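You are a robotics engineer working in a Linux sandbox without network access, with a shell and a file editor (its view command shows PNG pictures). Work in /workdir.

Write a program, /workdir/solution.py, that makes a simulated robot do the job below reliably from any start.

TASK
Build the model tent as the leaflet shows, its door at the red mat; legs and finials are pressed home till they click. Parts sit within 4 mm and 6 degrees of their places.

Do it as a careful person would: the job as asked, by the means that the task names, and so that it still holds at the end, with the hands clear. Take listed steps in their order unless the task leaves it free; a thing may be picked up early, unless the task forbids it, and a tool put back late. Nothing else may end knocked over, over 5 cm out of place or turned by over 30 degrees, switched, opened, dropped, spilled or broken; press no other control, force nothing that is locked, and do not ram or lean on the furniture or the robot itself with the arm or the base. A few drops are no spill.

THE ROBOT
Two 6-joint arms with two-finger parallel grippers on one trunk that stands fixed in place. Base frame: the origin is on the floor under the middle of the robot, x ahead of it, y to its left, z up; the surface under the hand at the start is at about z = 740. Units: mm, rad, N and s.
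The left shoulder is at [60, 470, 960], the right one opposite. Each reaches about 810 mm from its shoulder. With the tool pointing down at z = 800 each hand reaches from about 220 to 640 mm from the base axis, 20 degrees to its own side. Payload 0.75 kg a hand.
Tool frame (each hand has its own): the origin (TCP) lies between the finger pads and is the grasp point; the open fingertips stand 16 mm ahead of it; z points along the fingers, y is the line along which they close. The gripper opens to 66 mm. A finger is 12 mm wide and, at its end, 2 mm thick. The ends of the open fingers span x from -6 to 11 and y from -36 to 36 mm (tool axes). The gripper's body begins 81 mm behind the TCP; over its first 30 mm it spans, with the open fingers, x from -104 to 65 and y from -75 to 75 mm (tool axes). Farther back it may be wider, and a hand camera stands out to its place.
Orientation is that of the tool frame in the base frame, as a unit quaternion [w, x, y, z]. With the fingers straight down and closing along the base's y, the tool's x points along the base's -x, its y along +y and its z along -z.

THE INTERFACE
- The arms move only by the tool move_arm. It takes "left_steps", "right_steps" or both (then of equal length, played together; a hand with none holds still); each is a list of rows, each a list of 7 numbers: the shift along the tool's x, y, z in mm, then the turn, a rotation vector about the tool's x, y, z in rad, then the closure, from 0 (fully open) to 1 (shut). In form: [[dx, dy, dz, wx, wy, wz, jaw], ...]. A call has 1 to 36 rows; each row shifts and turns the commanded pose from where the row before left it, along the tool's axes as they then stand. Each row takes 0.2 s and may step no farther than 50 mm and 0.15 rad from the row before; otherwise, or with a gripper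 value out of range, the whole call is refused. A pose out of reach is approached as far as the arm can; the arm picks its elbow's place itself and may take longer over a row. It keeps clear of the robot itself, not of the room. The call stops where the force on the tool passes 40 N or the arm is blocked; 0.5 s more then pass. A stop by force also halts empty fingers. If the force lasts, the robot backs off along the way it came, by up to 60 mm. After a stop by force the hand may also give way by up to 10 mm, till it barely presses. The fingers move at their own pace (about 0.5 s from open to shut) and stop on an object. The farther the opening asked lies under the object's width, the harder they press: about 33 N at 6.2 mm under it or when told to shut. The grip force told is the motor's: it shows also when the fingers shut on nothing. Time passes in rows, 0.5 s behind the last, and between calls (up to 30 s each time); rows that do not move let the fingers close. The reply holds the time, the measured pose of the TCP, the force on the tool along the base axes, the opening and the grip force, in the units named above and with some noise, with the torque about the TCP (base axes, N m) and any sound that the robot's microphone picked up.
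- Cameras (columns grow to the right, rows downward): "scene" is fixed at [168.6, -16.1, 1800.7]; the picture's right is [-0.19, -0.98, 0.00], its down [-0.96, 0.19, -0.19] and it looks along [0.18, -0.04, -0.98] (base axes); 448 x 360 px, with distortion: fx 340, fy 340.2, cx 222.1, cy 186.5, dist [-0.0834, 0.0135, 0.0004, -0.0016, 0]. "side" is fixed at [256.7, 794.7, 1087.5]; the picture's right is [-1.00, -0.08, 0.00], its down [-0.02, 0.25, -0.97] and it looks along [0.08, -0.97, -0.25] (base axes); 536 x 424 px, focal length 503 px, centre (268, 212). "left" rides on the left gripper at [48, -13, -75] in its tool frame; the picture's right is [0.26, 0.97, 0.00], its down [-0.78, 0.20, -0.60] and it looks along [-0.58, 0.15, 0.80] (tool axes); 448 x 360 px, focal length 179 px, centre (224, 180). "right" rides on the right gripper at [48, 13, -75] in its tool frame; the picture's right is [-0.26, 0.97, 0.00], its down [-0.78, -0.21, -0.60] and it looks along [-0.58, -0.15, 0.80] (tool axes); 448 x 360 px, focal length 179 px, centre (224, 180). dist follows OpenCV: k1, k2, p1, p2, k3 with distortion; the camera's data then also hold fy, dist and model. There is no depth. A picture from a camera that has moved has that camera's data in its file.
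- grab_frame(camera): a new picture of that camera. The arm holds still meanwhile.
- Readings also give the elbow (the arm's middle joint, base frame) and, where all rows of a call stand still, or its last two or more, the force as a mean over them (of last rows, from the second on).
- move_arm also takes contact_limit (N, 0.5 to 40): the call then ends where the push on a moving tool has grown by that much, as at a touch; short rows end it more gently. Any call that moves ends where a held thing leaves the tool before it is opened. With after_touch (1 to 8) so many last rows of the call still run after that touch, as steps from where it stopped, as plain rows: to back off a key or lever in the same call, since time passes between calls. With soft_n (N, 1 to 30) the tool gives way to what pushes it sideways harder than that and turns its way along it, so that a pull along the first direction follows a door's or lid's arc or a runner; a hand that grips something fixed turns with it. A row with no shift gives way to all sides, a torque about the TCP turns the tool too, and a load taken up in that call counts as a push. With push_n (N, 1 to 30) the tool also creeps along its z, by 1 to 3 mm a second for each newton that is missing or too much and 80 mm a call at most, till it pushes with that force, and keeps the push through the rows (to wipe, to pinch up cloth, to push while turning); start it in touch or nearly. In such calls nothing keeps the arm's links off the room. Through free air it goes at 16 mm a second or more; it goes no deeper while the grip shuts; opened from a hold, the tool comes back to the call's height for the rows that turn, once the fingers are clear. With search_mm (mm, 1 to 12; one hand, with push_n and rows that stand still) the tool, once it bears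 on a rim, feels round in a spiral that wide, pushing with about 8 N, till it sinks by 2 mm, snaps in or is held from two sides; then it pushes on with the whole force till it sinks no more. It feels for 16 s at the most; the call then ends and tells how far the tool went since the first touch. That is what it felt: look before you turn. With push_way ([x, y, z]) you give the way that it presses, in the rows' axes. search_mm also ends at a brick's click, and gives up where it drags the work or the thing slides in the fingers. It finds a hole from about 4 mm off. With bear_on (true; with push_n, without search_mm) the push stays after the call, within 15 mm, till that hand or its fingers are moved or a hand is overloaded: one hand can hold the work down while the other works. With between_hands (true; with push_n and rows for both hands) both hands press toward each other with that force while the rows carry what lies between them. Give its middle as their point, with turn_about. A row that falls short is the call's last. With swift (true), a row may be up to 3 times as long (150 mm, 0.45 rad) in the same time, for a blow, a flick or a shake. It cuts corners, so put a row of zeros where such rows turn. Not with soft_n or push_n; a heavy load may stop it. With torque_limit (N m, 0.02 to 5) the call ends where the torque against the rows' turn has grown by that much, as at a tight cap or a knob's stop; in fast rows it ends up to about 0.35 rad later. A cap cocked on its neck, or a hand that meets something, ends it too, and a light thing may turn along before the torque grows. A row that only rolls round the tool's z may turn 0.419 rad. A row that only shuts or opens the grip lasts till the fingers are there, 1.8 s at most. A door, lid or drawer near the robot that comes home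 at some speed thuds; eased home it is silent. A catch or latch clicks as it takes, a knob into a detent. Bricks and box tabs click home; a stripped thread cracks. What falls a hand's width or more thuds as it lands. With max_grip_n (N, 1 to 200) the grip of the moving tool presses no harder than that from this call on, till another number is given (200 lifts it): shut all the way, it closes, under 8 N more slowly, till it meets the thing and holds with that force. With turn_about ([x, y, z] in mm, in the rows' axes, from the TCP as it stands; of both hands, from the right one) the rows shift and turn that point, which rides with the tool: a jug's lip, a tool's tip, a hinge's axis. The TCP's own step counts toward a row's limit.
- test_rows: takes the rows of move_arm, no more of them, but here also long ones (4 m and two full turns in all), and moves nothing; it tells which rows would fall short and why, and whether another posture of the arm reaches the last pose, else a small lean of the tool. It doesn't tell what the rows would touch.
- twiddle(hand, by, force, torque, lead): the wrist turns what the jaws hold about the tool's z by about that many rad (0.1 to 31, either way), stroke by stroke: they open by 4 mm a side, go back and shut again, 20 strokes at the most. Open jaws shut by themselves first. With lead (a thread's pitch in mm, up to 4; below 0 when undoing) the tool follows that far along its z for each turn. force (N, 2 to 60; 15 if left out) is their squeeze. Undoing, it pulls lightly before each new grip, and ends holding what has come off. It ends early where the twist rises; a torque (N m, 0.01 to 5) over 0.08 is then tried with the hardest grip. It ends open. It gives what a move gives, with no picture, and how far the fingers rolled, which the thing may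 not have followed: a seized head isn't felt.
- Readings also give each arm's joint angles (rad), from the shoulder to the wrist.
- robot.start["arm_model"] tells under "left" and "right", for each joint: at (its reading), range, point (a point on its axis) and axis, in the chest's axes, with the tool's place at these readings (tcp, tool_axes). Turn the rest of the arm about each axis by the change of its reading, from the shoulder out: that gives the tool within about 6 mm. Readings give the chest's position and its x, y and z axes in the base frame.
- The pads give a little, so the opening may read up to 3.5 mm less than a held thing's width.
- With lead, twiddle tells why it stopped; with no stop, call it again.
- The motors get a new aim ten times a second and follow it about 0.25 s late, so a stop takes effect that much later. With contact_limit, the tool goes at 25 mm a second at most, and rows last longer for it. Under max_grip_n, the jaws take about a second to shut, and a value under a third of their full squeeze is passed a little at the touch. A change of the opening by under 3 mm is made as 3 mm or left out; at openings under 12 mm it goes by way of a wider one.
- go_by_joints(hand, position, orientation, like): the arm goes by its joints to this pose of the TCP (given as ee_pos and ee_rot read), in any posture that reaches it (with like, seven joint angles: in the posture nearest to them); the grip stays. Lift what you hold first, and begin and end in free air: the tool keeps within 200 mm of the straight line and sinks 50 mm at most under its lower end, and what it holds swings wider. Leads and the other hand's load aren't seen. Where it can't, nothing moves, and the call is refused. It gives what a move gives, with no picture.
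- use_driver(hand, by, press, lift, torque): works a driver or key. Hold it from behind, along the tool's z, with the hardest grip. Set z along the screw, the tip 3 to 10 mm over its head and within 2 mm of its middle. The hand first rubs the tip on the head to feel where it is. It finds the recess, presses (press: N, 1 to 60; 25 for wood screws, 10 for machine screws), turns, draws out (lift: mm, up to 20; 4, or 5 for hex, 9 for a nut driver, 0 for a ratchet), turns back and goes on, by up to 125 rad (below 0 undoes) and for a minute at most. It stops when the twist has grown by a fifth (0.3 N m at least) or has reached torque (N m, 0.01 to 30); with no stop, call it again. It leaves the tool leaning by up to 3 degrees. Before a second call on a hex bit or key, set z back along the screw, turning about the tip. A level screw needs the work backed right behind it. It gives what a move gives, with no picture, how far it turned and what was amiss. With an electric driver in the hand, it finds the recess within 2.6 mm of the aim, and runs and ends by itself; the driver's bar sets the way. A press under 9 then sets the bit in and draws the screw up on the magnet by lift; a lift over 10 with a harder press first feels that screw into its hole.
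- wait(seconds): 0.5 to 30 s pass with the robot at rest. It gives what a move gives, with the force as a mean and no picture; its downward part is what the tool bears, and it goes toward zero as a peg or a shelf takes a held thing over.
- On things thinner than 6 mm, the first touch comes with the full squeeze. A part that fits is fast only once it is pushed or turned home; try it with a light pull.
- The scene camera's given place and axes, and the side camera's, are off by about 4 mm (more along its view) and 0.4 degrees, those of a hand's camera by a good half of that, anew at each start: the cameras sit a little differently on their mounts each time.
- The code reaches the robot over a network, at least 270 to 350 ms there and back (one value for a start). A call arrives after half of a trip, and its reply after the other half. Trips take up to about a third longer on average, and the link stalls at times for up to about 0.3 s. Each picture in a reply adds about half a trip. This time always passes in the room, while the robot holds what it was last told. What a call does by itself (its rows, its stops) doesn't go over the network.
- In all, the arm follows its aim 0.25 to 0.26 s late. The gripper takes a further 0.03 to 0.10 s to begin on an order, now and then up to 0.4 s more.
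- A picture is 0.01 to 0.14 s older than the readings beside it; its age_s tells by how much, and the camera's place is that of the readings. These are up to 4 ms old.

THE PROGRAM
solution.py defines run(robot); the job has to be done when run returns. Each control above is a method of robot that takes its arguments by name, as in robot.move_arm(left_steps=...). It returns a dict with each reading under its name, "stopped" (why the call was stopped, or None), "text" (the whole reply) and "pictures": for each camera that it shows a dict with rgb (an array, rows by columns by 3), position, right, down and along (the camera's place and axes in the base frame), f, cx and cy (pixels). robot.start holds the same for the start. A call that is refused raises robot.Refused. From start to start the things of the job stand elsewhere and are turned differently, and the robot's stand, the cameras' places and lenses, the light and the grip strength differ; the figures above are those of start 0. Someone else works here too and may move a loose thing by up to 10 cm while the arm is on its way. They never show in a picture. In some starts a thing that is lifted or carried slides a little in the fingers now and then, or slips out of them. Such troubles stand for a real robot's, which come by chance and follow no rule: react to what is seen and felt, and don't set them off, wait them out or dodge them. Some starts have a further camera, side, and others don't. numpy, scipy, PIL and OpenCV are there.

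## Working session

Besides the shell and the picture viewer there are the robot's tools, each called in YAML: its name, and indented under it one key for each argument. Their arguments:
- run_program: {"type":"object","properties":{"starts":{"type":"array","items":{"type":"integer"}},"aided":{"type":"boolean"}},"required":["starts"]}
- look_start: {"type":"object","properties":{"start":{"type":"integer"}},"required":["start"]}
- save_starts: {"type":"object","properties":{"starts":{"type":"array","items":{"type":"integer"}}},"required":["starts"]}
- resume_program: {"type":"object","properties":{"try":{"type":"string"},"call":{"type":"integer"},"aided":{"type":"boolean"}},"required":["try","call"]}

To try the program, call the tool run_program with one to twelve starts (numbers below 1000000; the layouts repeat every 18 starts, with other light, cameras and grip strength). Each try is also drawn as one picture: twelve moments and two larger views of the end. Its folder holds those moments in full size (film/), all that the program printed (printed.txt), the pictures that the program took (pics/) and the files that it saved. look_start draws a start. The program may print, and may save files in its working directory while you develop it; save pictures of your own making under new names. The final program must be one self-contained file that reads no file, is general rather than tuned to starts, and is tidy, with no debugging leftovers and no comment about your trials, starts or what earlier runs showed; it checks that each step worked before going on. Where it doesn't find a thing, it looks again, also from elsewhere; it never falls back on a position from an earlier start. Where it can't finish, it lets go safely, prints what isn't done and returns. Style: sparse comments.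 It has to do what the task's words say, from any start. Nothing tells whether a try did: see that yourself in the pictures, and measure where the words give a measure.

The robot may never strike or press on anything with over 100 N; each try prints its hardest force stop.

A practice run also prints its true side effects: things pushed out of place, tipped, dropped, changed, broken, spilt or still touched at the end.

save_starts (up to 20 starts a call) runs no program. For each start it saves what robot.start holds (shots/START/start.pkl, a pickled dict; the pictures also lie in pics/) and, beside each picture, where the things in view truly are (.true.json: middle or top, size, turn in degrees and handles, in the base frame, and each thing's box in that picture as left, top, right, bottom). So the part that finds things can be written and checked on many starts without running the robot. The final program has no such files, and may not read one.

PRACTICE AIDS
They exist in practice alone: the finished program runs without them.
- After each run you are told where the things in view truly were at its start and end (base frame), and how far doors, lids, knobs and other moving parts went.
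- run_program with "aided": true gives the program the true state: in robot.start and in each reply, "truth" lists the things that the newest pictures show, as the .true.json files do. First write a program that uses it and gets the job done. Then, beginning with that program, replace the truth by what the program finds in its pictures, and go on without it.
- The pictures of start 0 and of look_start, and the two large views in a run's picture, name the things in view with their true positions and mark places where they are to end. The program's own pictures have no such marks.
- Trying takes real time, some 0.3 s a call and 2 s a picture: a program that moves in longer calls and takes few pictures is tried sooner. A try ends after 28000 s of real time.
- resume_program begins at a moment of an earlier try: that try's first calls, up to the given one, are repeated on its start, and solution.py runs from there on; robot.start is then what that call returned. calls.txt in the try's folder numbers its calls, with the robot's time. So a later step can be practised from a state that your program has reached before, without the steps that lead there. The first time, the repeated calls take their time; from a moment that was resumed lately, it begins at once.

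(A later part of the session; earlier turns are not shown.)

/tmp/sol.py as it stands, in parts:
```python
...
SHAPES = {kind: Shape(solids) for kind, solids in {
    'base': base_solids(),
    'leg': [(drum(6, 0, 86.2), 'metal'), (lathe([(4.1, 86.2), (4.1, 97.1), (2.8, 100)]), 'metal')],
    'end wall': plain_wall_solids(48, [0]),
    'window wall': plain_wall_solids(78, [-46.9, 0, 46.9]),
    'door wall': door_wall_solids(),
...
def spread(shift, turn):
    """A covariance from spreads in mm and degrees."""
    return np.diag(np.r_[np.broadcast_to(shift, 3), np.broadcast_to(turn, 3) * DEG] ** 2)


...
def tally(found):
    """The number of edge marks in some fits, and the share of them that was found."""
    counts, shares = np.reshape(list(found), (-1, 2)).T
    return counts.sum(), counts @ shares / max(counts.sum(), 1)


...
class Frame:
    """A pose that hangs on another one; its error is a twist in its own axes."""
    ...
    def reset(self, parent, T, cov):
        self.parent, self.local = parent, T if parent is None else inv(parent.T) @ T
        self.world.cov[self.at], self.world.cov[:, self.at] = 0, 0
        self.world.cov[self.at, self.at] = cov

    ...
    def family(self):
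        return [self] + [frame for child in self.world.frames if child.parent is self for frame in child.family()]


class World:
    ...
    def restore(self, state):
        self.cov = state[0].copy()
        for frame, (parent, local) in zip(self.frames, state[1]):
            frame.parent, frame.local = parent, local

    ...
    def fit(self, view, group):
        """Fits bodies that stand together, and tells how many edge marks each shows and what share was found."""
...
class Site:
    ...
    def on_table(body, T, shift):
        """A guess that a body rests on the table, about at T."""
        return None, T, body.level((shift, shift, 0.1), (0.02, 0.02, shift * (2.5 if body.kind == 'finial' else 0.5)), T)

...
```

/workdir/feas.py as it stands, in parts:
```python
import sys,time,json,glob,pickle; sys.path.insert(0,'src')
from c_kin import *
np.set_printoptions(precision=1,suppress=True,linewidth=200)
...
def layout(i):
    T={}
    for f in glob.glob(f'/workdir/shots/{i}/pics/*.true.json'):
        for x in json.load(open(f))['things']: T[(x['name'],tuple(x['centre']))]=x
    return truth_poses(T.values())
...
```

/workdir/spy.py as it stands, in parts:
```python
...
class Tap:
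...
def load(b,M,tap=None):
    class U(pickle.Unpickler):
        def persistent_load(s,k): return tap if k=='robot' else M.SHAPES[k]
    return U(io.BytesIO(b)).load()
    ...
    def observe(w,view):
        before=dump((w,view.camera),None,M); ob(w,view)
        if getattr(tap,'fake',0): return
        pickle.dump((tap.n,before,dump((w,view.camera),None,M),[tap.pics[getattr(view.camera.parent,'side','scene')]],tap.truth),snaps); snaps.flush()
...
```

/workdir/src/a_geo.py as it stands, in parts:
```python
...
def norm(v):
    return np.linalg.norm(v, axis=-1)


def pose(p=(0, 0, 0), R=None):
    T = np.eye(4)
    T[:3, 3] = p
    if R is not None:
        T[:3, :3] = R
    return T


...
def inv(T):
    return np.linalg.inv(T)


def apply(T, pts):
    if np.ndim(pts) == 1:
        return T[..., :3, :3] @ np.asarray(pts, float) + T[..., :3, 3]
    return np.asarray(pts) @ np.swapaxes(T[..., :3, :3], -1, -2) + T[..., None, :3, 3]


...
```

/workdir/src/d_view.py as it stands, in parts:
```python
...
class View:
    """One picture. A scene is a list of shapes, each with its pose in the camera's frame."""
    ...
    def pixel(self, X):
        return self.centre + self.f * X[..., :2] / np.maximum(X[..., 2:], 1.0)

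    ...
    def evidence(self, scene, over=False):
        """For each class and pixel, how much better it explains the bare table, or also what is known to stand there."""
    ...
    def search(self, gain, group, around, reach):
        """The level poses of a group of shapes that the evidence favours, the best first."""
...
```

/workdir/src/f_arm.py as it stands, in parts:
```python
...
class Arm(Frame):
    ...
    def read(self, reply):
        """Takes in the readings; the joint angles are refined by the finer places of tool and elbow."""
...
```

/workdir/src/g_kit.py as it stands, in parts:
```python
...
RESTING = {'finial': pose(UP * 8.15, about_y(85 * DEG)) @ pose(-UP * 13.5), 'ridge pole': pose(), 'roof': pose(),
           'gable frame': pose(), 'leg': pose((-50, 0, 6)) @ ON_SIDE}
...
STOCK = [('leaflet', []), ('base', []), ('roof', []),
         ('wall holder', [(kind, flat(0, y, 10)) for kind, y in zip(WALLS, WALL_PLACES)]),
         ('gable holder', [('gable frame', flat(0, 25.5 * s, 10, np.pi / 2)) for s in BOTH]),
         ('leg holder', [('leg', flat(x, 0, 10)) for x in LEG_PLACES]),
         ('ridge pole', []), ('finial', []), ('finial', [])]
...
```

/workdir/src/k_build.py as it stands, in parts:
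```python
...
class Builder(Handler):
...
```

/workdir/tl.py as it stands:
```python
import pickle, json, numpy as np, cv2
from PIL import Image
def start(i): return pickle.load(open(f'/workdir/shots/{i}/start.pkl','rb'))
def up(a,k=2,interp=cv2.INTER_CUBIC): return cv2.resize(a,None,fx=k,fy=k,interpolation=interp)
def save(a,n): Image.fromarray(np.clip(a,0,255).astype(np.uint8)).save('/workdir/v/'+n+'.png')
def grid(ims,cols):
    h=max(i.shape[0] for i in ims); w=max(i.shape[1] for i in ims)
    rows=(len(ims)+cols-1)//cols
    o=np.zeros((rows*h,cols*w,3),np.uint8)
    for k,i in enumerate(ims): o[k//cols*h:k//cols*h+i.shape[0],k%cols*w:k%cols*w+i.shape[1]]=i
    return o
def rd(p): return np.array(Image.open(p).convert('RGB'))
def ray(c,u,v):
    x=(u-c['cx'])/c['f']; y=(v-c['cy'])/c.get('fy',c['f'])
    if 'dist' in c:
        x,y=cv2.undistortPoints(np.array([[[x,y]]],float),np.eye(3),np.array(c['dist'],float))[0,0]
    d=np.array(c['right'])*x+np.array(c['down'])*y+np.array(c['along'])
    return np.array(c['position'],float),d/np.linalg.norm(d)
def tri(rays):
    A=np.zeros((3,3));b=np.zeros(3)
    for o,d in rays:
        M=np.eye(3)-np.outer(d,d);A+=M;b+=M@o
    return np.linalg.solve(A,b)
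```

```bash
cd /workdir; cat src/j_hand.py src/i_plan.py
```

```text
from i_plan import *
# ---------------------------------------------------------------- handling

# Shifts in mm and turns in degrees that are tried, one after another, on a part that doesn't go in.
NUDGES = [(0, 0, 0), (0, 0, 0), (1.3, 0, 0), (-1.3, 0, 0), (0, 1.3, 0), (0, -1.3, 0), (0, 0, 1.2), (0, 0, -1.2)]


class Handler(Planner):
    def confirm(self, body, views):
        """Calls for a fresh look at the table, once, if the pictures don't show a body where it should be."""
        if self.missing(body, views) and body not in self.doubted:
            self.doubted.add(body)
            raise Setback(f'the {body.kind} is not where it was')

    def grasp(self, arm, body, kind, grip):
        """Closes the fingers on a body, correcting the way by sight."""
        in_air = body.parent in self.arms

        def goal(back):
            return body.T @ grip @ pose(-UP * back) if in_air else shifted(body.T @ grip, UP * back)

        def check():
            views = self.look(arm)
            if body.parent is None and not kind.faces:
                self.track(body, views[0], 24)
            self.confirm(body if in_air or body.parent is None else body.parent, views)
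            off = untwist(inv(planned) @ goal(0))
            if norm(off[:3]) > 25 or norm(off[3:]) > 20 * DEG or spare(arm.side, goal(0)) < 2:
                raise Moved(f'the {body.kind} has moved')

        planned, arm.jaw = goal(0), 1 - kind.gap / WIDE_OPEN
        self.swing(arm, self.gate(arm, goal(55 if in_air else 45)))
        check()
        for back, enough in ((40, 6), (22, 2.5), (0, 1.4)):
            for attempt in range(3):
                miss = apply(inv(goal(back)) @ arm.T, PINCH) - PINCH
                if norm(miss * [0.7, 1, 0.5]) < enough * (1 + 0.4 * (attempt == 2)):
                    break
                if attempt and not back:
                    arm.line(goal(12))
                arm.line(goal(back))
                if arm.stopped:
                    arm.shunned.append(planned)
                    raise Setback('the hand met something')
                if attempt == 0:
                    check()
        arm.open_to(0)
        if not max(kind.width - 3.2, 1.3) < arm.opening < kind.width + 2:
            arm.shunned.append(planned)
            complaint = f'the fingers closed to {arm.opening:.0f} mm on the {body.kind}'
            if arm.opening < 1.3 and body.kind in KINDS and not in_air:
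                body.lose()
            arm.open_to(arm.opening + 16)
            raise Setback(complaint)
        self.doubted.clear()

    def attach(self, arm, part):
        """Closed fingers centre a part and turn it parallel to their pads."""
        local = inv(arm.T) @ part.T
        normal, axis = local[:3, 1] * np.sign(local[1, 1]), local[:3, 2]
        across = np.cross(NORTH, axis)
        turn = np.cross(normal, NORTH) if KINDS[part.kind].faces else across / norm(across) * np.arcsin(axis[1])
        local = pose(PINCH, rot(turn)) @ pose(-PINCH) @ local
        local[1, 3] = 0
        part.reset(arm, arm.T @ local, spread(0, 0))
        part.loosen(self.play(part))
        arm.held = part

    def let_go(self, arm, guess):
        part, arm.held = arm.held, None
        part.reset(*guess)
        arm.open_to(KINDS[part.kind].gap)

    def pick(self, arm, part, grip):
        stand = part.parent
        self.park(self.other(arm))
        self.homes.setdefault(part, [(stand, part.local)] if stand else [])
        self.grasp(arm, part, KINDS[part.kind], grip)
        self.origins[part] = stand, part.local
        self.attach(arm, part)
        if stand:
            stand.loosen(stand.level((1, 1, 0), (0, 0, 0.5)))
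        arm.line(shifted(arm.T, UP * 35))
        self.look(arm)

    def hand_over(self, giver, passing):
        part, taker = giver.held, self.other(giver)
        self.park(taker)
        self.swing(giver, passing.T @ inv(part.local))
        self.grasp(taker, part, KINDS[part.kind], passing.grip)
        self.attach(taker, part)
        giver.held = None
        giver.open_to(KINDS[part.kind].gap)
        giver.line(giver.T @ BACKED)
        self.park(giver)
        self.look(taker)

    def lay_down(self, arm, T):
        part = arm.held
        self.park(self.other(arm))
        self.swing(arm, self.gate(arm, shifted(T @ inv(part.local), UP * 30)))
        self.look(arm)
        arm.line(T @ inv(part.local), speed=4, free=False)
        self.let_go(arm, self.on_table(part, T, 3))
        self.rise(arm)
        self.look(arm)

    def haul(self, stand, pull):
        arm = pull.arm
        self.park(self.other(arm))
        self.grasp(arm, stand, pull.kind, pull.grip)
        grip = inv(stand.T) @ arm.T
        arm.line(*(pull.poses[1:] @ grip), speed=4, free=False)
        arm.ease_off()
        T = arm.T @ inv(grip)
        stand.reset(*self.on_table(stand, flat(*T[:2, 3], TABLE, yaw_of(T)), 6))
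        arm.open_to(pull.kind.gap)
        self.rise(arm)
        self.track(stand, self.look(arm)[0], 60)

    def seat(self, arm, stand, slot):
        """Sets the held part into its place on a stand, with the other hand's camera looking on."""
        part, watcher = arm.held, self.other(arm)
        kind = KINDS[part.kind]
        places = slot @ kind.turns
        costs = rate(arm, kind, stand.T @ places @ inv(part.local), self.relief(), kind.entry + 14, 0)
        place = nudged = places[costs.argmin()]

        def goal(height):
            return shifted(stand.T @ nudged @ inv(part.local), UP * height)

        def check():
            self.confirm(stand, self.look(watcher, arm))
            if norm((goal(0) - arm.T)[:2, 3]) > 60 or spare(arm.side, goal(kind.entry + 5)) < 0:
                raise Moved(f'the {stand.kind} has moved')

        self.park(watcher)
        self.swing(arm, self.gate(arm, goal(kind.entry + 20)))
        self.watch(watcher, apply(stand.T @ place, kind.keys.mean(0) + UP * 15), [goal(kind.entry + 14), goal(0)])
        arm.heard = watcher.heard = ''
        for x, y, yaw in NUDGES:
            nudged = place @ flat(x, y, 0, yaw * DEG)
            self.line_up(arm, goal, check)
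            if self.lower(arm, goal):
                break
            if arm.stopped:
                raise Setback(f'the {part.kind} met something hard')
            arm.line(goal(kind.entry + 14))
            part.loosen(self.play(part))
            stand.loosen(stand.level((0.5, 0.5, 0), (0, 0, 0.2)))
        else:
            raise Setback(f'the {part.kind} does not go in')
        clicks = kind.top and stand is self.base
        T, seated = goal(0), (stand, stand.T @ place, spread((0.7, 0.7, 1), 0.7))
        try:
            self.press(arm, T, stand.T @ place, (11, 14, 17, 20) if clicks else (4,))
            self.let_go(arm, seated)
        except Slipped:
            if not self.clicked():
                raise
            part.reset(*seated)
        clicked = self.clicked()
        stand.loosen(stand.level((0.7, 0.7, 0), (0, 0, 0.3)))
        self.rise(arm)
        self.world.weigh(self.look(watcher, arm), part, [(stand, part.T, spread(3, 4))])
        self.doubted.clear()
        upright = norm(apply(part.local, kind.keys) - apply(place, kind.keys)).max() < 3.5 and part.local[2, 2] > 0.996
        if clicks and not clicked and upright:
            clicked = self.press_top(arm, part, T[:3, :3])
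        return clicked if clicks else upright

    def line_up(self, arm, goal, check):
        """Brings the held part over its place, in short steps that sink, since the joints stick least that way."""
        part = arm.held
        kind = KINDS[part.kind]
        check()
        if norm((goal(0) - arm.T)[:2, 3]) > 20:
            self.swing(arm, self.gate(arm, goal(kind.entry + 20)))
            check()
        for step, height in enumerate((14, 10, 6, 3, 12, 7, 3)):
            arm.line(goal(kind.entry + height), speed=4)
            if step in (0, 4):
                check()
            miss = apply(part.T, kind.keys) - apply(goal(0) @ part.local, kind.keys)
            if step and norm(miss[:, :2]).max() < (0.8 if height > 3 else 1.2):
                break

    @staticmethod
    def lower(arm, goal):
        """Lets the held part down in stages, and tells whether it went in."""
        entry = KINDS[arm.held.kind].entry
        for height in np.linspace(entry - 5, 0, int(entry / 7) + 1):
            arm.line(goal(height), speed=3, free=False)
            if arm.stopped or (arm.T - goal(height))[2, 3] > (4.5 if height else 6):
                return False
        return True

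    def press(self, arm, T, place, forces):
        """Presses down harder and harder until there is a click or the fingers slide, then eases off."""
        for force in forces:
            if self.clicked() or arm.stopped or (T - arm.T)[2, 3] > 3:
                break
            arm.push(T, place[:3, 3], -UP * force)
        arm.ease_off()
        return self.clicked()

    def clicked(self):
        return any('snap' in arm.heard for arm in self.arms)

    def press_top(self, arm, part, R):
        """Presses a part home with the shut fingertips, where it would slide between them."""
        tip = np.array([3.2 - np.clip(15 * R[2, 0], -4.5, 4.5), 0, 15.2])

        def goal(height):
            return pose(apply(part.T, UP * KINDS[part.kind].top) + UP * height, R) @ pose(-tip)

        for _ in range(3):
            arm.line(goal(16))
            arm.open_to(0)
            for height in (11, 7, 3):
                self.look(self.other(arm), arm)
                arm.line(goal(height), speed=4)
            arm.line(goal(0), speed=3, free=False)
            clicked = self.press(arm, goal(0), part.T, (14, 20, 26, 32))
            arm.line(goal(16))
            if clicked:
                break
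        arm.open_to(KINDS[part.kind].gap)
        return clicked
from h_site import *
# ---------------------------------------------------------------- planning

Plan = namedtuple('Plan', 'cost arm part grip onward', defaults=[None] * 4)
Passing, Resting = namedtuple('Passing', 'T grip'), namedtuple('Resting', 'T')
Pull = namedtuple('Pull', 'arm kind grip poses')
NO_PLAN = Plan(np.inf)
SPOTS = flat(*np.array(box(range(240, 601, 40), range(-400, 401, 40), (TABLE,), np.arange(12) * 30 * DEG)).T)
MEETINGS = flat(*np.array(box((260, 320, 380, 440), (-90, 0, 90), (800, 850, 900, 950), np.arange(24) * 15 * DEG)).T)
PULLS = np.array(box(range(-160, 41, 10), range(-120, 121, 20), np.arange(-90, 91, 15) * DEG))
SKEWS, LEANS = np.array([0, -20, 20, -40, 40]) * DEG, np.array([0, -6, 6]) * DEG
BACKED = pose(-UP * 55)
BULGE = np.array(box((-104, -70, -30), (0,), (-84, -112, -140)))


def rate(arm, kind, poses, relief, lift, least=9):
    """The cost of each tool pose; infinite where it is out of reach or the hand would hit something."""
    room = np.minimum(spare(arm.side, poses), spare(arm.side, shifted(poses, UP * lift)) + 4)
    down, clear = -poses[..., 2, :3], np.full(room.shape, -99.0)
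    usable = (room > least) & (abs(down[..., 1]) < 0.25)
    clear[usable] = relief.clearance(poses[usable], kind.skin)
    cost = (8 / np.maximum(room, 1) + 1.5 * (1 - down[..., 2]) + 2 * np.maximum(-down[..., 0] - 0.1, 0) ** 2
            + 10 * down[..., 1] ** 2 + 0.5 / np.maximum(clear + 2, 1))
    return np.where(clear > -1, cost + arm.dislike(poses), np.inf)


def cheapest(plans):
    return min(plans, key=lambda plan: plan.cost, default=NO_PLAN)


def ease(poses, needs):
    """For each pose of a stand, the room for the worst served set of grips: by any arm, and by the wanted arms."""
    room = [{side: spare(side, shifted(poses[:, None] @ grips, UP * 30)).max(1) for side in SHOULDER} for grips, _ in needs]
    return (np.min([np.max(list(each.values()), 0) for each in room], 0),
            np.min([np.max([each[side] for side in sides], 0) for each, (_, sides) in zip(room, needs)], 0))


class Planner(Site):
    def on_top(self, pts, margin):
        """Whether sets of points keep that far from where the table may end."""
        return ((pts[..., 0] > max(self.front + margin, 215)) & (pts[..., 1] < 450)).all(-1)

    def placing(self, arm, slot, grips, relief, least=9):
        """For each grip and each turn of the part, the cost of setting it in its place."""
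        kind = KINDS[slot.kind]
        return rate(arm, kind, self.base.T @ slot.T @ kind.around(grips), relief, kind.entry + 14, least)

    @staticmethod
    def taking(arm, kind, T, relief):
        """The grips on a part at T in each of their turns, and their costs."""
        grips = kind.around(kind.grips)
        costs = np.zeros(grips.shape[:2]) + kind.costs[:, None]
        if T[2, 2] < 0.5 and len(kind.turns) > 2:
            # Closing fingers turn a round part that lies, or a wall that leans in its slot, parallel to them.
            level = abs((T @ grips[0])[:, 2, 1]).argsort()[:2]
            middle = pose(apply(T, UP * kind.height))
            skews = inv(T) @ middle @ flat(0, 0, 0, SKEWS) @ inv(middle) @ T
            grips = np.concatenate([skew @ grips[:, level] for skew in skews], 1)
            costs = np.concatenate([costs[:, level] + 3 * skew ** 2 for skew in SKEWS], 1)
        elif kind.width < 5:
            grips = np.concatenate([pose(R=rot(EAST * lean)) @ grips for lean in LEANS], 1)
            costs = np.concatenate([costs + 50 * lean ** 2 for lean in LEANS], 1)
        return grips, costs + rate(arm, kind, T @ grips, relief, 35)

    def offers(self, parts, more=()):
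        """The grips that each arm has on each part, with their costs."""
        for part in parts:
            if part.parent in self.arms:
                yield part.parent, part, inv(part.local)[None, None], np.zeros((1, 1))
                continue
            relief = self.relief([part], more=more)
            for arm in self.arms:
                yield arm, part, *self.taking(arm, KINDS[part.kind], part.T, relief)

    def tent(self):
        """The shapes that will stand on the base when it is done."""
        return [(SHAPES[slot.kind], self.base.T @ slot.T) for step in STEPS[3:] for slot in step]

    def plan(self, slot, offers, rest=False):
        """The best way to get a part to a place: in one grip, from hand to hand, or by laying it down in between."""
        kind, plans = KINDS[slot.kind], []
        relief = self.relief([part for _, part, _, _ in offers if part.parent is self.base])
        onward = {arm: self.placing(arm, slot, kind.grips, relief).min(1) for arm in self.arms}
        for arm, part, grips, costs in () if rest else offers:
            ahead = self.placing(arm, slot, grips[0], relief, 3).min(1) if arm.held is part else onward[arm]
            total = costs + ahead[:, None]
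            plans.append(Plan(total.min(), arm, part, grips.reshape(-1, 4, 4)[total.argmin()]))
        for arm, part, grips, costs in offers if cheapest(plans).cost > 5 else ():
            usable = np.isfinite(costs)
            if usable.any() and kind.faces and not rest:
                plans.append(self.passing(arm, part, grips[usable], costs[usable], onward[self.other(arm)]))
            lays = part.kind in RESTING and (part.kind != 'leg' or part in self.fallen)
            if usable.any() and lays and cheapest(plans).cost > 5:
                plans.append(self.resting(arm, part, grips[usable][costs[usable].argmin()], costs.min(), onward))
        return cheapest(plans)

    def passing(self, giver, part, firsts, costs, onward):
        """The cheapest pair of grips in which the hands, facing each other, have room to pass a part on."""
        kind, taker, slack = KINDS[part.kind], self.other(giver), 4 * (giver.held is part)
        seconds = kind.around(kind.grips).reshape(-1, 4, 4)
        total = costs[:, None] + np.repeat(onward + kind.costs, len(kind.turns))
        ahead = (seconds[:, 0, 3] - firsts[:, None, 0, 3]) * firsts[:, None, 1, 1]
        total[(firsts[:, None, 1, 1] * seconds[:, 1, 1] > 0) | (ahead < 25 - slack)] = np.inf
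        i, j = np.nonzero(np.isfinite(total))
        bulges = SHAPES['palm'].distance(apply(inv(firsts)[i] @ seconds[j], BULGE)).min(1)
        total[i, j] += np.where(bulges < 12 - slack, np.inf, 0)
        relief = self.relief([part], 15)
        places = MEETINGS[relief.clearance(MEETINGS, part.shape.skin(12)) > 35]
        for k in np.argsort(total, None)[:min(np.isfinite(total).sum(), 3000)]:
            first, second = firsts[k // len(seconds)], seconds[k % len(seconds)]
            if least_distance(apply(inv(first) @ second, kind.skin), hand_parts(kind.gap)) < 12 - slack:
                continue
            room = np.min([spare(arm.side, places @ grip @ back) for arm, grip in ((giver, first), (taker, second))
                           for back in (pose(), BACKED)], 0)
            for T in places[np.argsort(places[:, 2, 3] / 20 - np.minimum(room, 60))[:min((room > 25 - 2 * slack).sum(), 8)]]:
                if (relief.clearance(np.array([T @ first, T @ second]), kind.skin).min() > 25 - slack
                        and self.apart(taker, [taker.solve(T @ second)], [giver.solve(T @ first)], False) > 10 - slack):
                    return Plan(total.flat[k] + 2, giver, part, first, Passing(T, second))
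        return NO_PLAN

    def resting(self, arm, part, grip, cost, onward):
        """The best free spot on the table from which a part can then be placed in one grip."""
        kind, relief, pts = KINDS[part.kind], self.relief([part], more=self.tent()), part.shape.skin(12)
        spots = SPOTS @ RESTING[part.kind]
        spots = spots[(self.relief([part], 35).clearance(spots, pts) > -2) & self.on_top(apply(spots, pts), 10)
                      & (spare(arm.side, spots @ grip) > 30)]
        room = np.zeros(len(spots))
        for taker, ahead in onward.items():
            grips = kind.around(kind.grips[ahead < ahead.min() + 1.5])[:, ::len(kind.turns) // 2].reshape(-1, 4, 4)
            room = np.maximum(room, spare(taker.side, spots[:, None] @ grips).max(1, initial=0))
        spots, plans = spots[room > 40], []
        for T in spots[np.argsort(norm(spots[:, :2, 3] - part.T[:2, 3]))[:60]]:
            down = rate(arm, kind, (T @ grip)[None], relief, 35)[0]
            again = min((self.taking(taker, kind, T, relief)[1] + ahead[:, None]).min()
                        for taker, ahead in onward.items())
            plans.append(Plan(cost + down + again + 1, arm, part, grip, Resting(T)))
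        return cheapest(plans)

    def hauling(self, stand, needs, handles, limit):
        """The move of a stand over the table that best brings some sets of grips into reach, if any helps."""
        pulls = PULLS[norm(PULLS * [1, 1, 120]) <= limit]
        steps = np.linspace(0, 1, 7)[:, None, None] * pulls + [*stand.T[:2, 3], yaw_of(stand.T)]
        poses, pts = flat(steps[..., 0], steps[..., 1], TABLE, steps[..., 2]), stand.shape.skin(12)
        pts = pts[pts[:, 2] < 5]
        narrow, wide, roomy = (self.relief(stand.family(), margin) for margin in (4, 14, 40))
        free = ((narrow.clearance(poses[1:], pts).min(0) > -1) & (wide.clearance(poses[-1], pts) > -1)
                & self.on_top(apply(poses[-1], pts), -5))
        pulls, poses = pulls[free], poses[:, free]
        if not free.any():
            return None
        anyhow, directly = ease(np.vstack([stand.T[None], poses[-1]]), needs)
        worth = np.minimum(anyhow, 20) + 0.4 * (np.minimum(anyhow, 50) + np.clip(directly, -20, 30))
        gains = worth[1:] - worth[0] - norm(pulls * [1, 1, 120]) / 15 - 4 * (roomy.clearance(poses[-1], pts) < -1)
        holds = []
        for kind, local, without in handles:
            grips, relief = local @ kind.around(kind.grips).reshape(-1, 4, 4), self.relief(without)
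            for arm in self.arms:
                costs = rate(arm, kind, stand.T @ grips, relief, 35)
                holds += [(costs[k], arm, kind, grips[k]) for k in costs.argsort()[:12] if np.isfinite(costs[k])]
        holds.sort(key=lambda hold: hold[0])
        for k in np.argsort(-gains)[:min((gains > 4).sum(), 60)]:
            for _, arm, kind, grip in holds:
                hands = poses[:, k] @ grip
                # A wall would slide along its slot.
                slides = kind.width < 5 and abs(pulls[k, :2] @ hands[0, :2, 1]) < 0.6 * norm(pulls[k, :2])
                if not slides and np.isfinite(rate(arm, kind, hands, narrow, 35)).all():
                    return Pull(arm, kind, grip, poses[:, k])
        return None
```

```bash
cd /workdir; cat > sv2.py <<'E'
"""true / false detection statistics"""
import sys,pickle,json,glob,time; sys.path.insert(0,'src')
from k_build import *
from tl import rd
import importlib.util
src=open('feas.py').read().split('PINCH=')[0].replace('from c_kin import *','')
exec(src)
class R: pass
def site(i):
    r=R(); r.start=pickle.load(open(f'shots/{i}/start.pkl','rb')); return Builder(r)
def pic(p): d=json.load(open(p+'.json')); d['rgb']=rd(p+'.png'); return d
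def trial(s,view,entry,truth):
    kind,content=entry; resting=RESTING.get(kind,pose())
    group=[(SHAPES[kind],resting)]+[(SHAPES[n],l) for n,l in content]
    gain=s.evidence(view); out=[]
    mine=[T for k,T in truth if k==kind]
    for masked in (0,1):
        g=gain.copy()
        if masked:
            m=np.zeros(g.shape[1:],np.uint8)
            for T in mine:
                pts=np.vstack([apply(inv(view.T)@T@(l if kind!='finial' else pose()),sh.hull) for sh,l in group]); cv2.fillConvexPoly(m,cv2.convexHull(view.pixel(pts).clip(-2000,2000).astype(np.int32)),1)
            g[:,cv2.dilate(m,np.ones((15,15)))>0]=0
        f=view.search(g,group,(440,0),600)
        if not f: out.append('none'); continue
        st=s.world.save(); n=len(s.world.frames)
        body=Frame(s.world,None,pose(),spread(0,0),kind); body.reset(*s.on_table(body,f[0][1]@resting,6))
        for nm,l in content: Frame(s.world,body,l,spread((0.4,0.4,0.1),0.4),nm)
        c,sh=tally(s.world.fit(view,body.family()).values())
        err=min(norm(apply(T,SHAPES[kind].middle)[:2]-apply(f[0][1]@resting,SHAPES[kind].middle)[:2]) for T in mine) if mine else -1
        del s.world.frames[n:]; s.world.restore(st)
        out.append(f'{"T" if 0<=err<25 else "F"} {f[0][0]:.0f} {f[0][2]:.2f} {c:.0f} {sh:.2f}')
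    return out
for i in map(int,sys.argv[1:]):
    truth=layout(i)
    for cam in ('scene','left','right'):
        s=site(i); p=s.robot.start['pictures'][cam]
        v=View(p,s.overhead if cam=='scene' else s.world.arms[cam].camera); s.world.observe(v)
        for e in STOCK[1:-1]:
            for o in trial(s,v,e,truth):
                print(i,cam,e[0].replace(' ','_'),o,flush=True)
E
(python sv2.py 0 1 2 3 4 5 6 7 8 > /tmp/sv_a.txt 2>&1 &) ; timeout 560 python sv2.py 9 10 11 12 13 14 15 16 17 > /tmp/sv_b.txt 2>&1; wc -l /tmp/sv_?.txt; tail -5 /tmp/sv_b.txt
```

```text
  376 /tmp/sv_a.txt
  378 /tmp/sv_b.txt
  754 total
17 right leg_holder F 3008 0.42 248 0.25
17 right ridge_pole F 2013 0.73 129 0.13
17 right ridge_pole F 1982 0.73 130 0.13
17 right finial T 168 0.61 16 0.60
17 right finial T 70 0.26 13 0.61
```

```bash
cd /workdir; sleep 20; cat /tmp/sv_?.txt | python -c "
import sys,collections,numpy as np
D=collections.defaultdict(list)
for l in sys.stdin:
    p=l.split()
    if len(p)<8: continue
    D[(p[2],'scene' if p[1]=='scene' else 'hand',p[3])].append((float(p[5]),float(p[6]),float(p[7]),p[0]))
for k in sorted(D):
    L=sorted(D[k],key=lambda x:-x[2])
    if k[2]=='F': L=L[:9]
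    else: L=L[::-1][:12]
    print(k,len(D[k]),' '.join(f'{a:.2f}/{b:.0f}/{c:.2f}' for a,b,c,_ in L))
"
```

```text
('base', 'hand', 'F') 9 0.44/723/0.72 0.40/408/0.72 0.30/412/0.69 0.55/540/0.69 0.60/697/0.68 0.10/380/0.66 0.44/369/0.62 0.27/210/0.59 0.11/513/0.47
('base', 'hand', 'T') 27 0.40/471/0.61 0.64/758/0.64 0.43/715/0.65 0.65/595/0.66 0.53/599/0.66 0.65/942/0.69 0.80/971/0.69 0.70/646/0.69 0.64/811/0.69 0.76/787/0.70 0.76/812/0.70 0.77/661/0.70
('base', 'scene', 'T') 18 0.94/511/0.70 0.75/491/0.72 0.35/243/0.72 0.92/433/0.72 0.65/359/0.73 0.70/345/0.73 0.94/387/0.73 0.17/147/0.74 0.70/424/0.74 0.32/236/0.74 0.80/344/0.74 0.87/452/0.75
('finial', 'hand', 'F') 31 0.63/14/0.63 0.63/14/0.63 0.57/19/0.60 0.10/15/0.54 0.49/15/0.53 0.42/13/0.53 0.46/14/0.51 0.22/21/0.49 0.11/13/0.48
('finial', 'hand', 'T') 27 0.41/0/0.00 0.49/0/0.00 0.58/17/0.36 0.57/16/0.41 0.62/17/0.41 0.62/15/0.45 0.30/10/0.46 0.70/18/0.46 0.79/24/0.48 0.54/12/0.49 0.59/14/0.49 0.46/9/0.49
('finial', 'scene', 'F') 10 0.11/9/0.53 0.07/10/0.46 0.12/10/0.42 0.08/0/0.00 0.11/0/0.00 0.10/0/0.00 0.07/0/0.00 0.08/0/0.00 0.14/0/0.00
('finial', 'scene', 'T') 18 0.27/0/0.00 0.22/0/0.00 0.23/0/0.00 0.27/0/0.00 0.24/0/0.00 0.36/0/0.00 0.24/0/0.00 0.21/0/0.00 0.32/0/0.00 0.37/0/0.00 0.26/0/0.00 0.28/0/0.00
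('gable_holder', 'hand', 'F') 37 0.35/319/0.79 0.21/153/0.72 0.11/80/0.69 0.34/177/0.67 0.15/157/0.63 0.15/80/0.59 0.13/221/0.57 0.12/119/0.56 0.29/111/0.56
('gable_holder', 'hand', 'T') 13 0.84/241/0.76 0.72/287/0.78 0.57/321/0.78 0.65/351/0.79 0.30/315/0.79 0.86/249/0.79 0.31/376/0.80 0.74/313/0.81 0.75/316/0.81 0.80/305/0.81 0.83/348/0.81 0.89/286/0.82
('gable_holder', 'scene', 'F') 9 0.41/130/0.54 0.18/87/0.48 0.09/124/0.43 0.13/123/0.42 0.07/187/0.41 0.10/116/0.41 0.06/163/0.38 0.41/199/0.32 0.40/194/0.31
('gable_holder', 'scene', 'T') 17 0.07/44/0.70 0.63/194/0.72 0.50/125/0.73 0.79/188/0.74 0.63/179/0.74 0.58/146/0.74 0.58/108/0.74 0.67/195/0.75 0.63/178/0.75 0.59/118/0.76 0.65/165/0.77 0.62/124/0.77
('leg_holder', 'hand', 'F') 59 0.13/88/0.55 0.12/88/0.54 0.14/107/0.49 0.14/172/0.49 0.21/151/0.48 0.44/262/0.47 0.18/109/0.47 0.37/248/0.45 0.34/298/0.45
('leg_holder', 'hand', 'T') 11 0.56/187/0.64 0.45/162/0.72 0.60/326/0.73 0.63/277/0.73 0.27/181/0.74 0.31/220/0.74 0.57/327/0.75 0.64/336/0.76 0.60/259/0.76 0.58/296/0.76 0.60/307/0.77
('leg_holder', 'scene', 'F') 28 0.20/55/0.54 0.44/103/0.50 0.36/113/0.49 0.58/109/0.48 0.35/137/0.47 0.30/151/0.47 0.29/151/0.47 0.46/117/0.45 0.51/100/0.45
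('leg_holder', 'scene', 'T') 8 0.59/122/0.70 0.62/140/0.71 0.47/130/0.71 0.41/134/0.72 0.53/148/0.73 0.71/157/0.74 0.43/137/0.75 0.60/91/0.77
('ridge_pole', 'hand', 'F') 63 0.47/81/0.83 0.33/79/0.80 0.86/96/0.78 0.59/117/0.68 0.60/119/0.66 0.58/145/0.63 0.77/162/0.63 0.64/155/0.62 0.64/76/0.61
('ridge_pole', 'hand', 'T') 7 0.87/123/0.76 0.74/118/0.76 1.03/158/0.78 0.79/102/0.79 0.81/67/0.80 0.84/139/0.81 0.79/87/0.82
('ridge_pole', 'scene', 'F') 34 0.37/55/0.71 0.37/59/0.66 0.20/36/0.63 0.45/76/0.63 0.29/43/0.62 0.33/38/0.62 0.20/58/0.61 0.45/73/0.61 0.36/71/0.60
('ridge_pole', 'scene', 'T') 2 0.67/62/0.75 0.57/61/0.82
('roof', 'hand', 'F') 3 0.38/164/0.78 0.59/247/0.75 0.93/272/0.75
('roof', 'hand', 'T') 15 0.32/241/0.69 0.65/359/0.71 0.37/221/0.71 0.66/297/0.73 0.66/229/0.74 0.77/206/0.75 0.72/324/0.76 0.93/371/0.76 0.36/129/0.76 0.85/419/0.77 1.17/433/0.77 1.11/363/0.77
('roof', 'scene', 'T') 12 0.40/136/0.68 0.19/70/0.72 0.93/272/0.74 0.50/158/0.75 0.91/271/0.75 0.18/103/0.76 0.37/115/0.76 0.76/204/0.77 0.97/272/0.77 0.23/75/0.78 0.44/106/0.78 1.02/322/0.79
('wall_holder', 'hand', 'F') 5 0.46/368/0.71 0.49/353/0.71 0.40/258/0.61 0.25/551/0.18 0.26/549/0.17
('wall_holder', 'hand', 'T') 13 0.77/385/0.63 0.53/277/0.66 0.66/403/0.67 0.60/425/0.70 0.52/602/0.71 0.61/442/0.71 0.46/518/0.71 0.69/365/0.72 0.35/601/0.73 0.90/411/0.73 0.92/390/0.74 0.76/518/0.75
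('wall_holder', 'scene', 'F') 11 0.15/47/0.59 0.18/117/0.54 0.14/133/0.52 0.14/134/0.52 0.24/97/0.48 0.16/99/0.46 0.16/100/0.46 0.07/191/0.44 0.05/190/0.43
('wall_holder', 'scene', 'T') 10 0.62/381/0.64 0.63/256/0.66 0.64/291/0.68 0.61/277/0.69 0.57/266/0.70 0.59/278/0.70 0.23/109/0.71 0.78/313/0.72 0.76/257/0.73 0.70/240/0.75
```

```bash
cd /workdir; cat ed.py; for r in runs/01[89]_*; do echo -n "$r "; grep -o ' s:[^|]*' $r/log.txt | grep -o 'base[0-9]*/[0-9]*' | tr '\n' ' '; echo -n " | hands: "; grep -o 'base[0-9]\{3,\}/[0-9]*' $r/log.txt | sed 's/.*\///' | sort -n | awk '{a[NR]=$1} END{print a[1],a[int(NR*.05)+1],a[int(NR*.2)],a[int(NR*.5)]}'; done; python - <<'E'
import json,glob
for i in range(18):
    d=json.load(open(f'shots/{i}/pics/000_scene.json')); print(i,d['position'],d['f'],end=' | ')
print()
for r in sorted(glob.glob('runs/020_*')):
    d=json.load(open(r+'/pics/000_scene.json')); n=int(r.split('start')[1]); print(n,n%18,d['position'],d['f'],end=' | ')
E
```

```text
def sub(f,a,b,n=1):
    f='/workdir/'+f; s=open(f).read(); assert s.count(a)>=1,(f,a); open(f,'w').write(s.replace(a,b) if n==0 else s.replace(a,b,n))
def cut(f,a,b,new):
    f='/workdir/'+f; s=open(f).read(); i=s.index(a); j=s.index(b,i) if b else len(s); open(f,'w').write(s[:i]+new+s[j:])
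runs/018_start36  | hands: 55 65 69 71
runs/018_start37  | hands: 54 65 68 70
runs/018_start38  | hands: 50 59 62 71
runs/018_start39 base162/76  | hands: 65 68 71 73
runs/018_start41 base202/75  | hands: 64 66 71 73
runs/018_start42 base76/73  | hands: 60 62 66 68
runs/018_start44  | hands: 58 65 67 69
runs/018_start53 base162/71 base162/72 base163/72 base163/72 base163/71 base163/72 base163/72 base163/72 base163/71 base163/71 base163/71 base163/71  | hands: 59 66 69 72
runs/019_start39  | hands: 66 69 71 73
runs/019_start58  | hands: 62 64 67 71
runs/019_start61  | hands: 51 60 69 71
runs/019_start63  | hands: 63 68 69 70
runs/019_start64  | hands: 57 62 67 70
runs/019_start65  | hands: 45 54 60 67
runs/019_start66  | hands: 64 66 69 72
runs/019_start71  | hands: 51 60 65 69
0 [168.6, -16.1, 1800.7] 340.0 | 1 [148.5, -8.8, 1850.7] 389.3 | 2 [196.4, -137.2, 1850.9] 397.8 | 3 [85.9, -236.5, 2128.1] 456.4 | 4 [495.8, 74.1, 1851.2] 370.8 | 5 [199.5, 94.4, 1777.2] 286.2 | 6 [193.8, 49.3, 1810.3] 347.6 | 7 [29.9, -126.0, 1756.0] 371.5 | 8 [198.5, 174.7, 1803.8] 325.6 | 9 [309.5, -140.4, 1800.5] 339.1 | 10 [214.5, -52.1, 1826.8] 400.3 | 11 [-30.3, 114.1, 2143.0] 456.4 | 12 [23.4, 109.4, 1792.5] 363.9 | 13 [5.4, -310.1, 2140.3] 456.4 | 14 [204.2, -296.1, 1807.6] 419.7 | 15 [186.3, -111.3, 1792.5] 315.1 | 16 [-100.0, -196.9, 2065.9] 456.4 | 17 [132.6, 8.7, 1828.6] 386.6 | 
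103 13 [-6.0, -61.2, 2173.0] 456.4 | 104 14 [-124.9, -242.6, 2111.8] 456.4 | 105 15 [-6.8, -498.6, 2059.0] 456.4 | 106 16 [-2.8, 140.9, 2105.7] 456.4 | 109 1 [112.4, -48.7, 1835.8] 383.7 | 110 2 [110.7, -112.6, 1836.2] 417.7 | 113 5 [16.6, -86.8, 1745.4] 381.5 | 114 6 [263.6, 212.9, 1798.6] 349.6 | 116 8 [242.8, 167.0, 1817.1] 320.6 | 118 10 [42.8, -177.0, 2139.6] 456.4 | 119 11 [45.6, 307.3, 2136.8] 441.2 | 125 17 [534.9, 72.7, 1867.9] 409.1 | 
```

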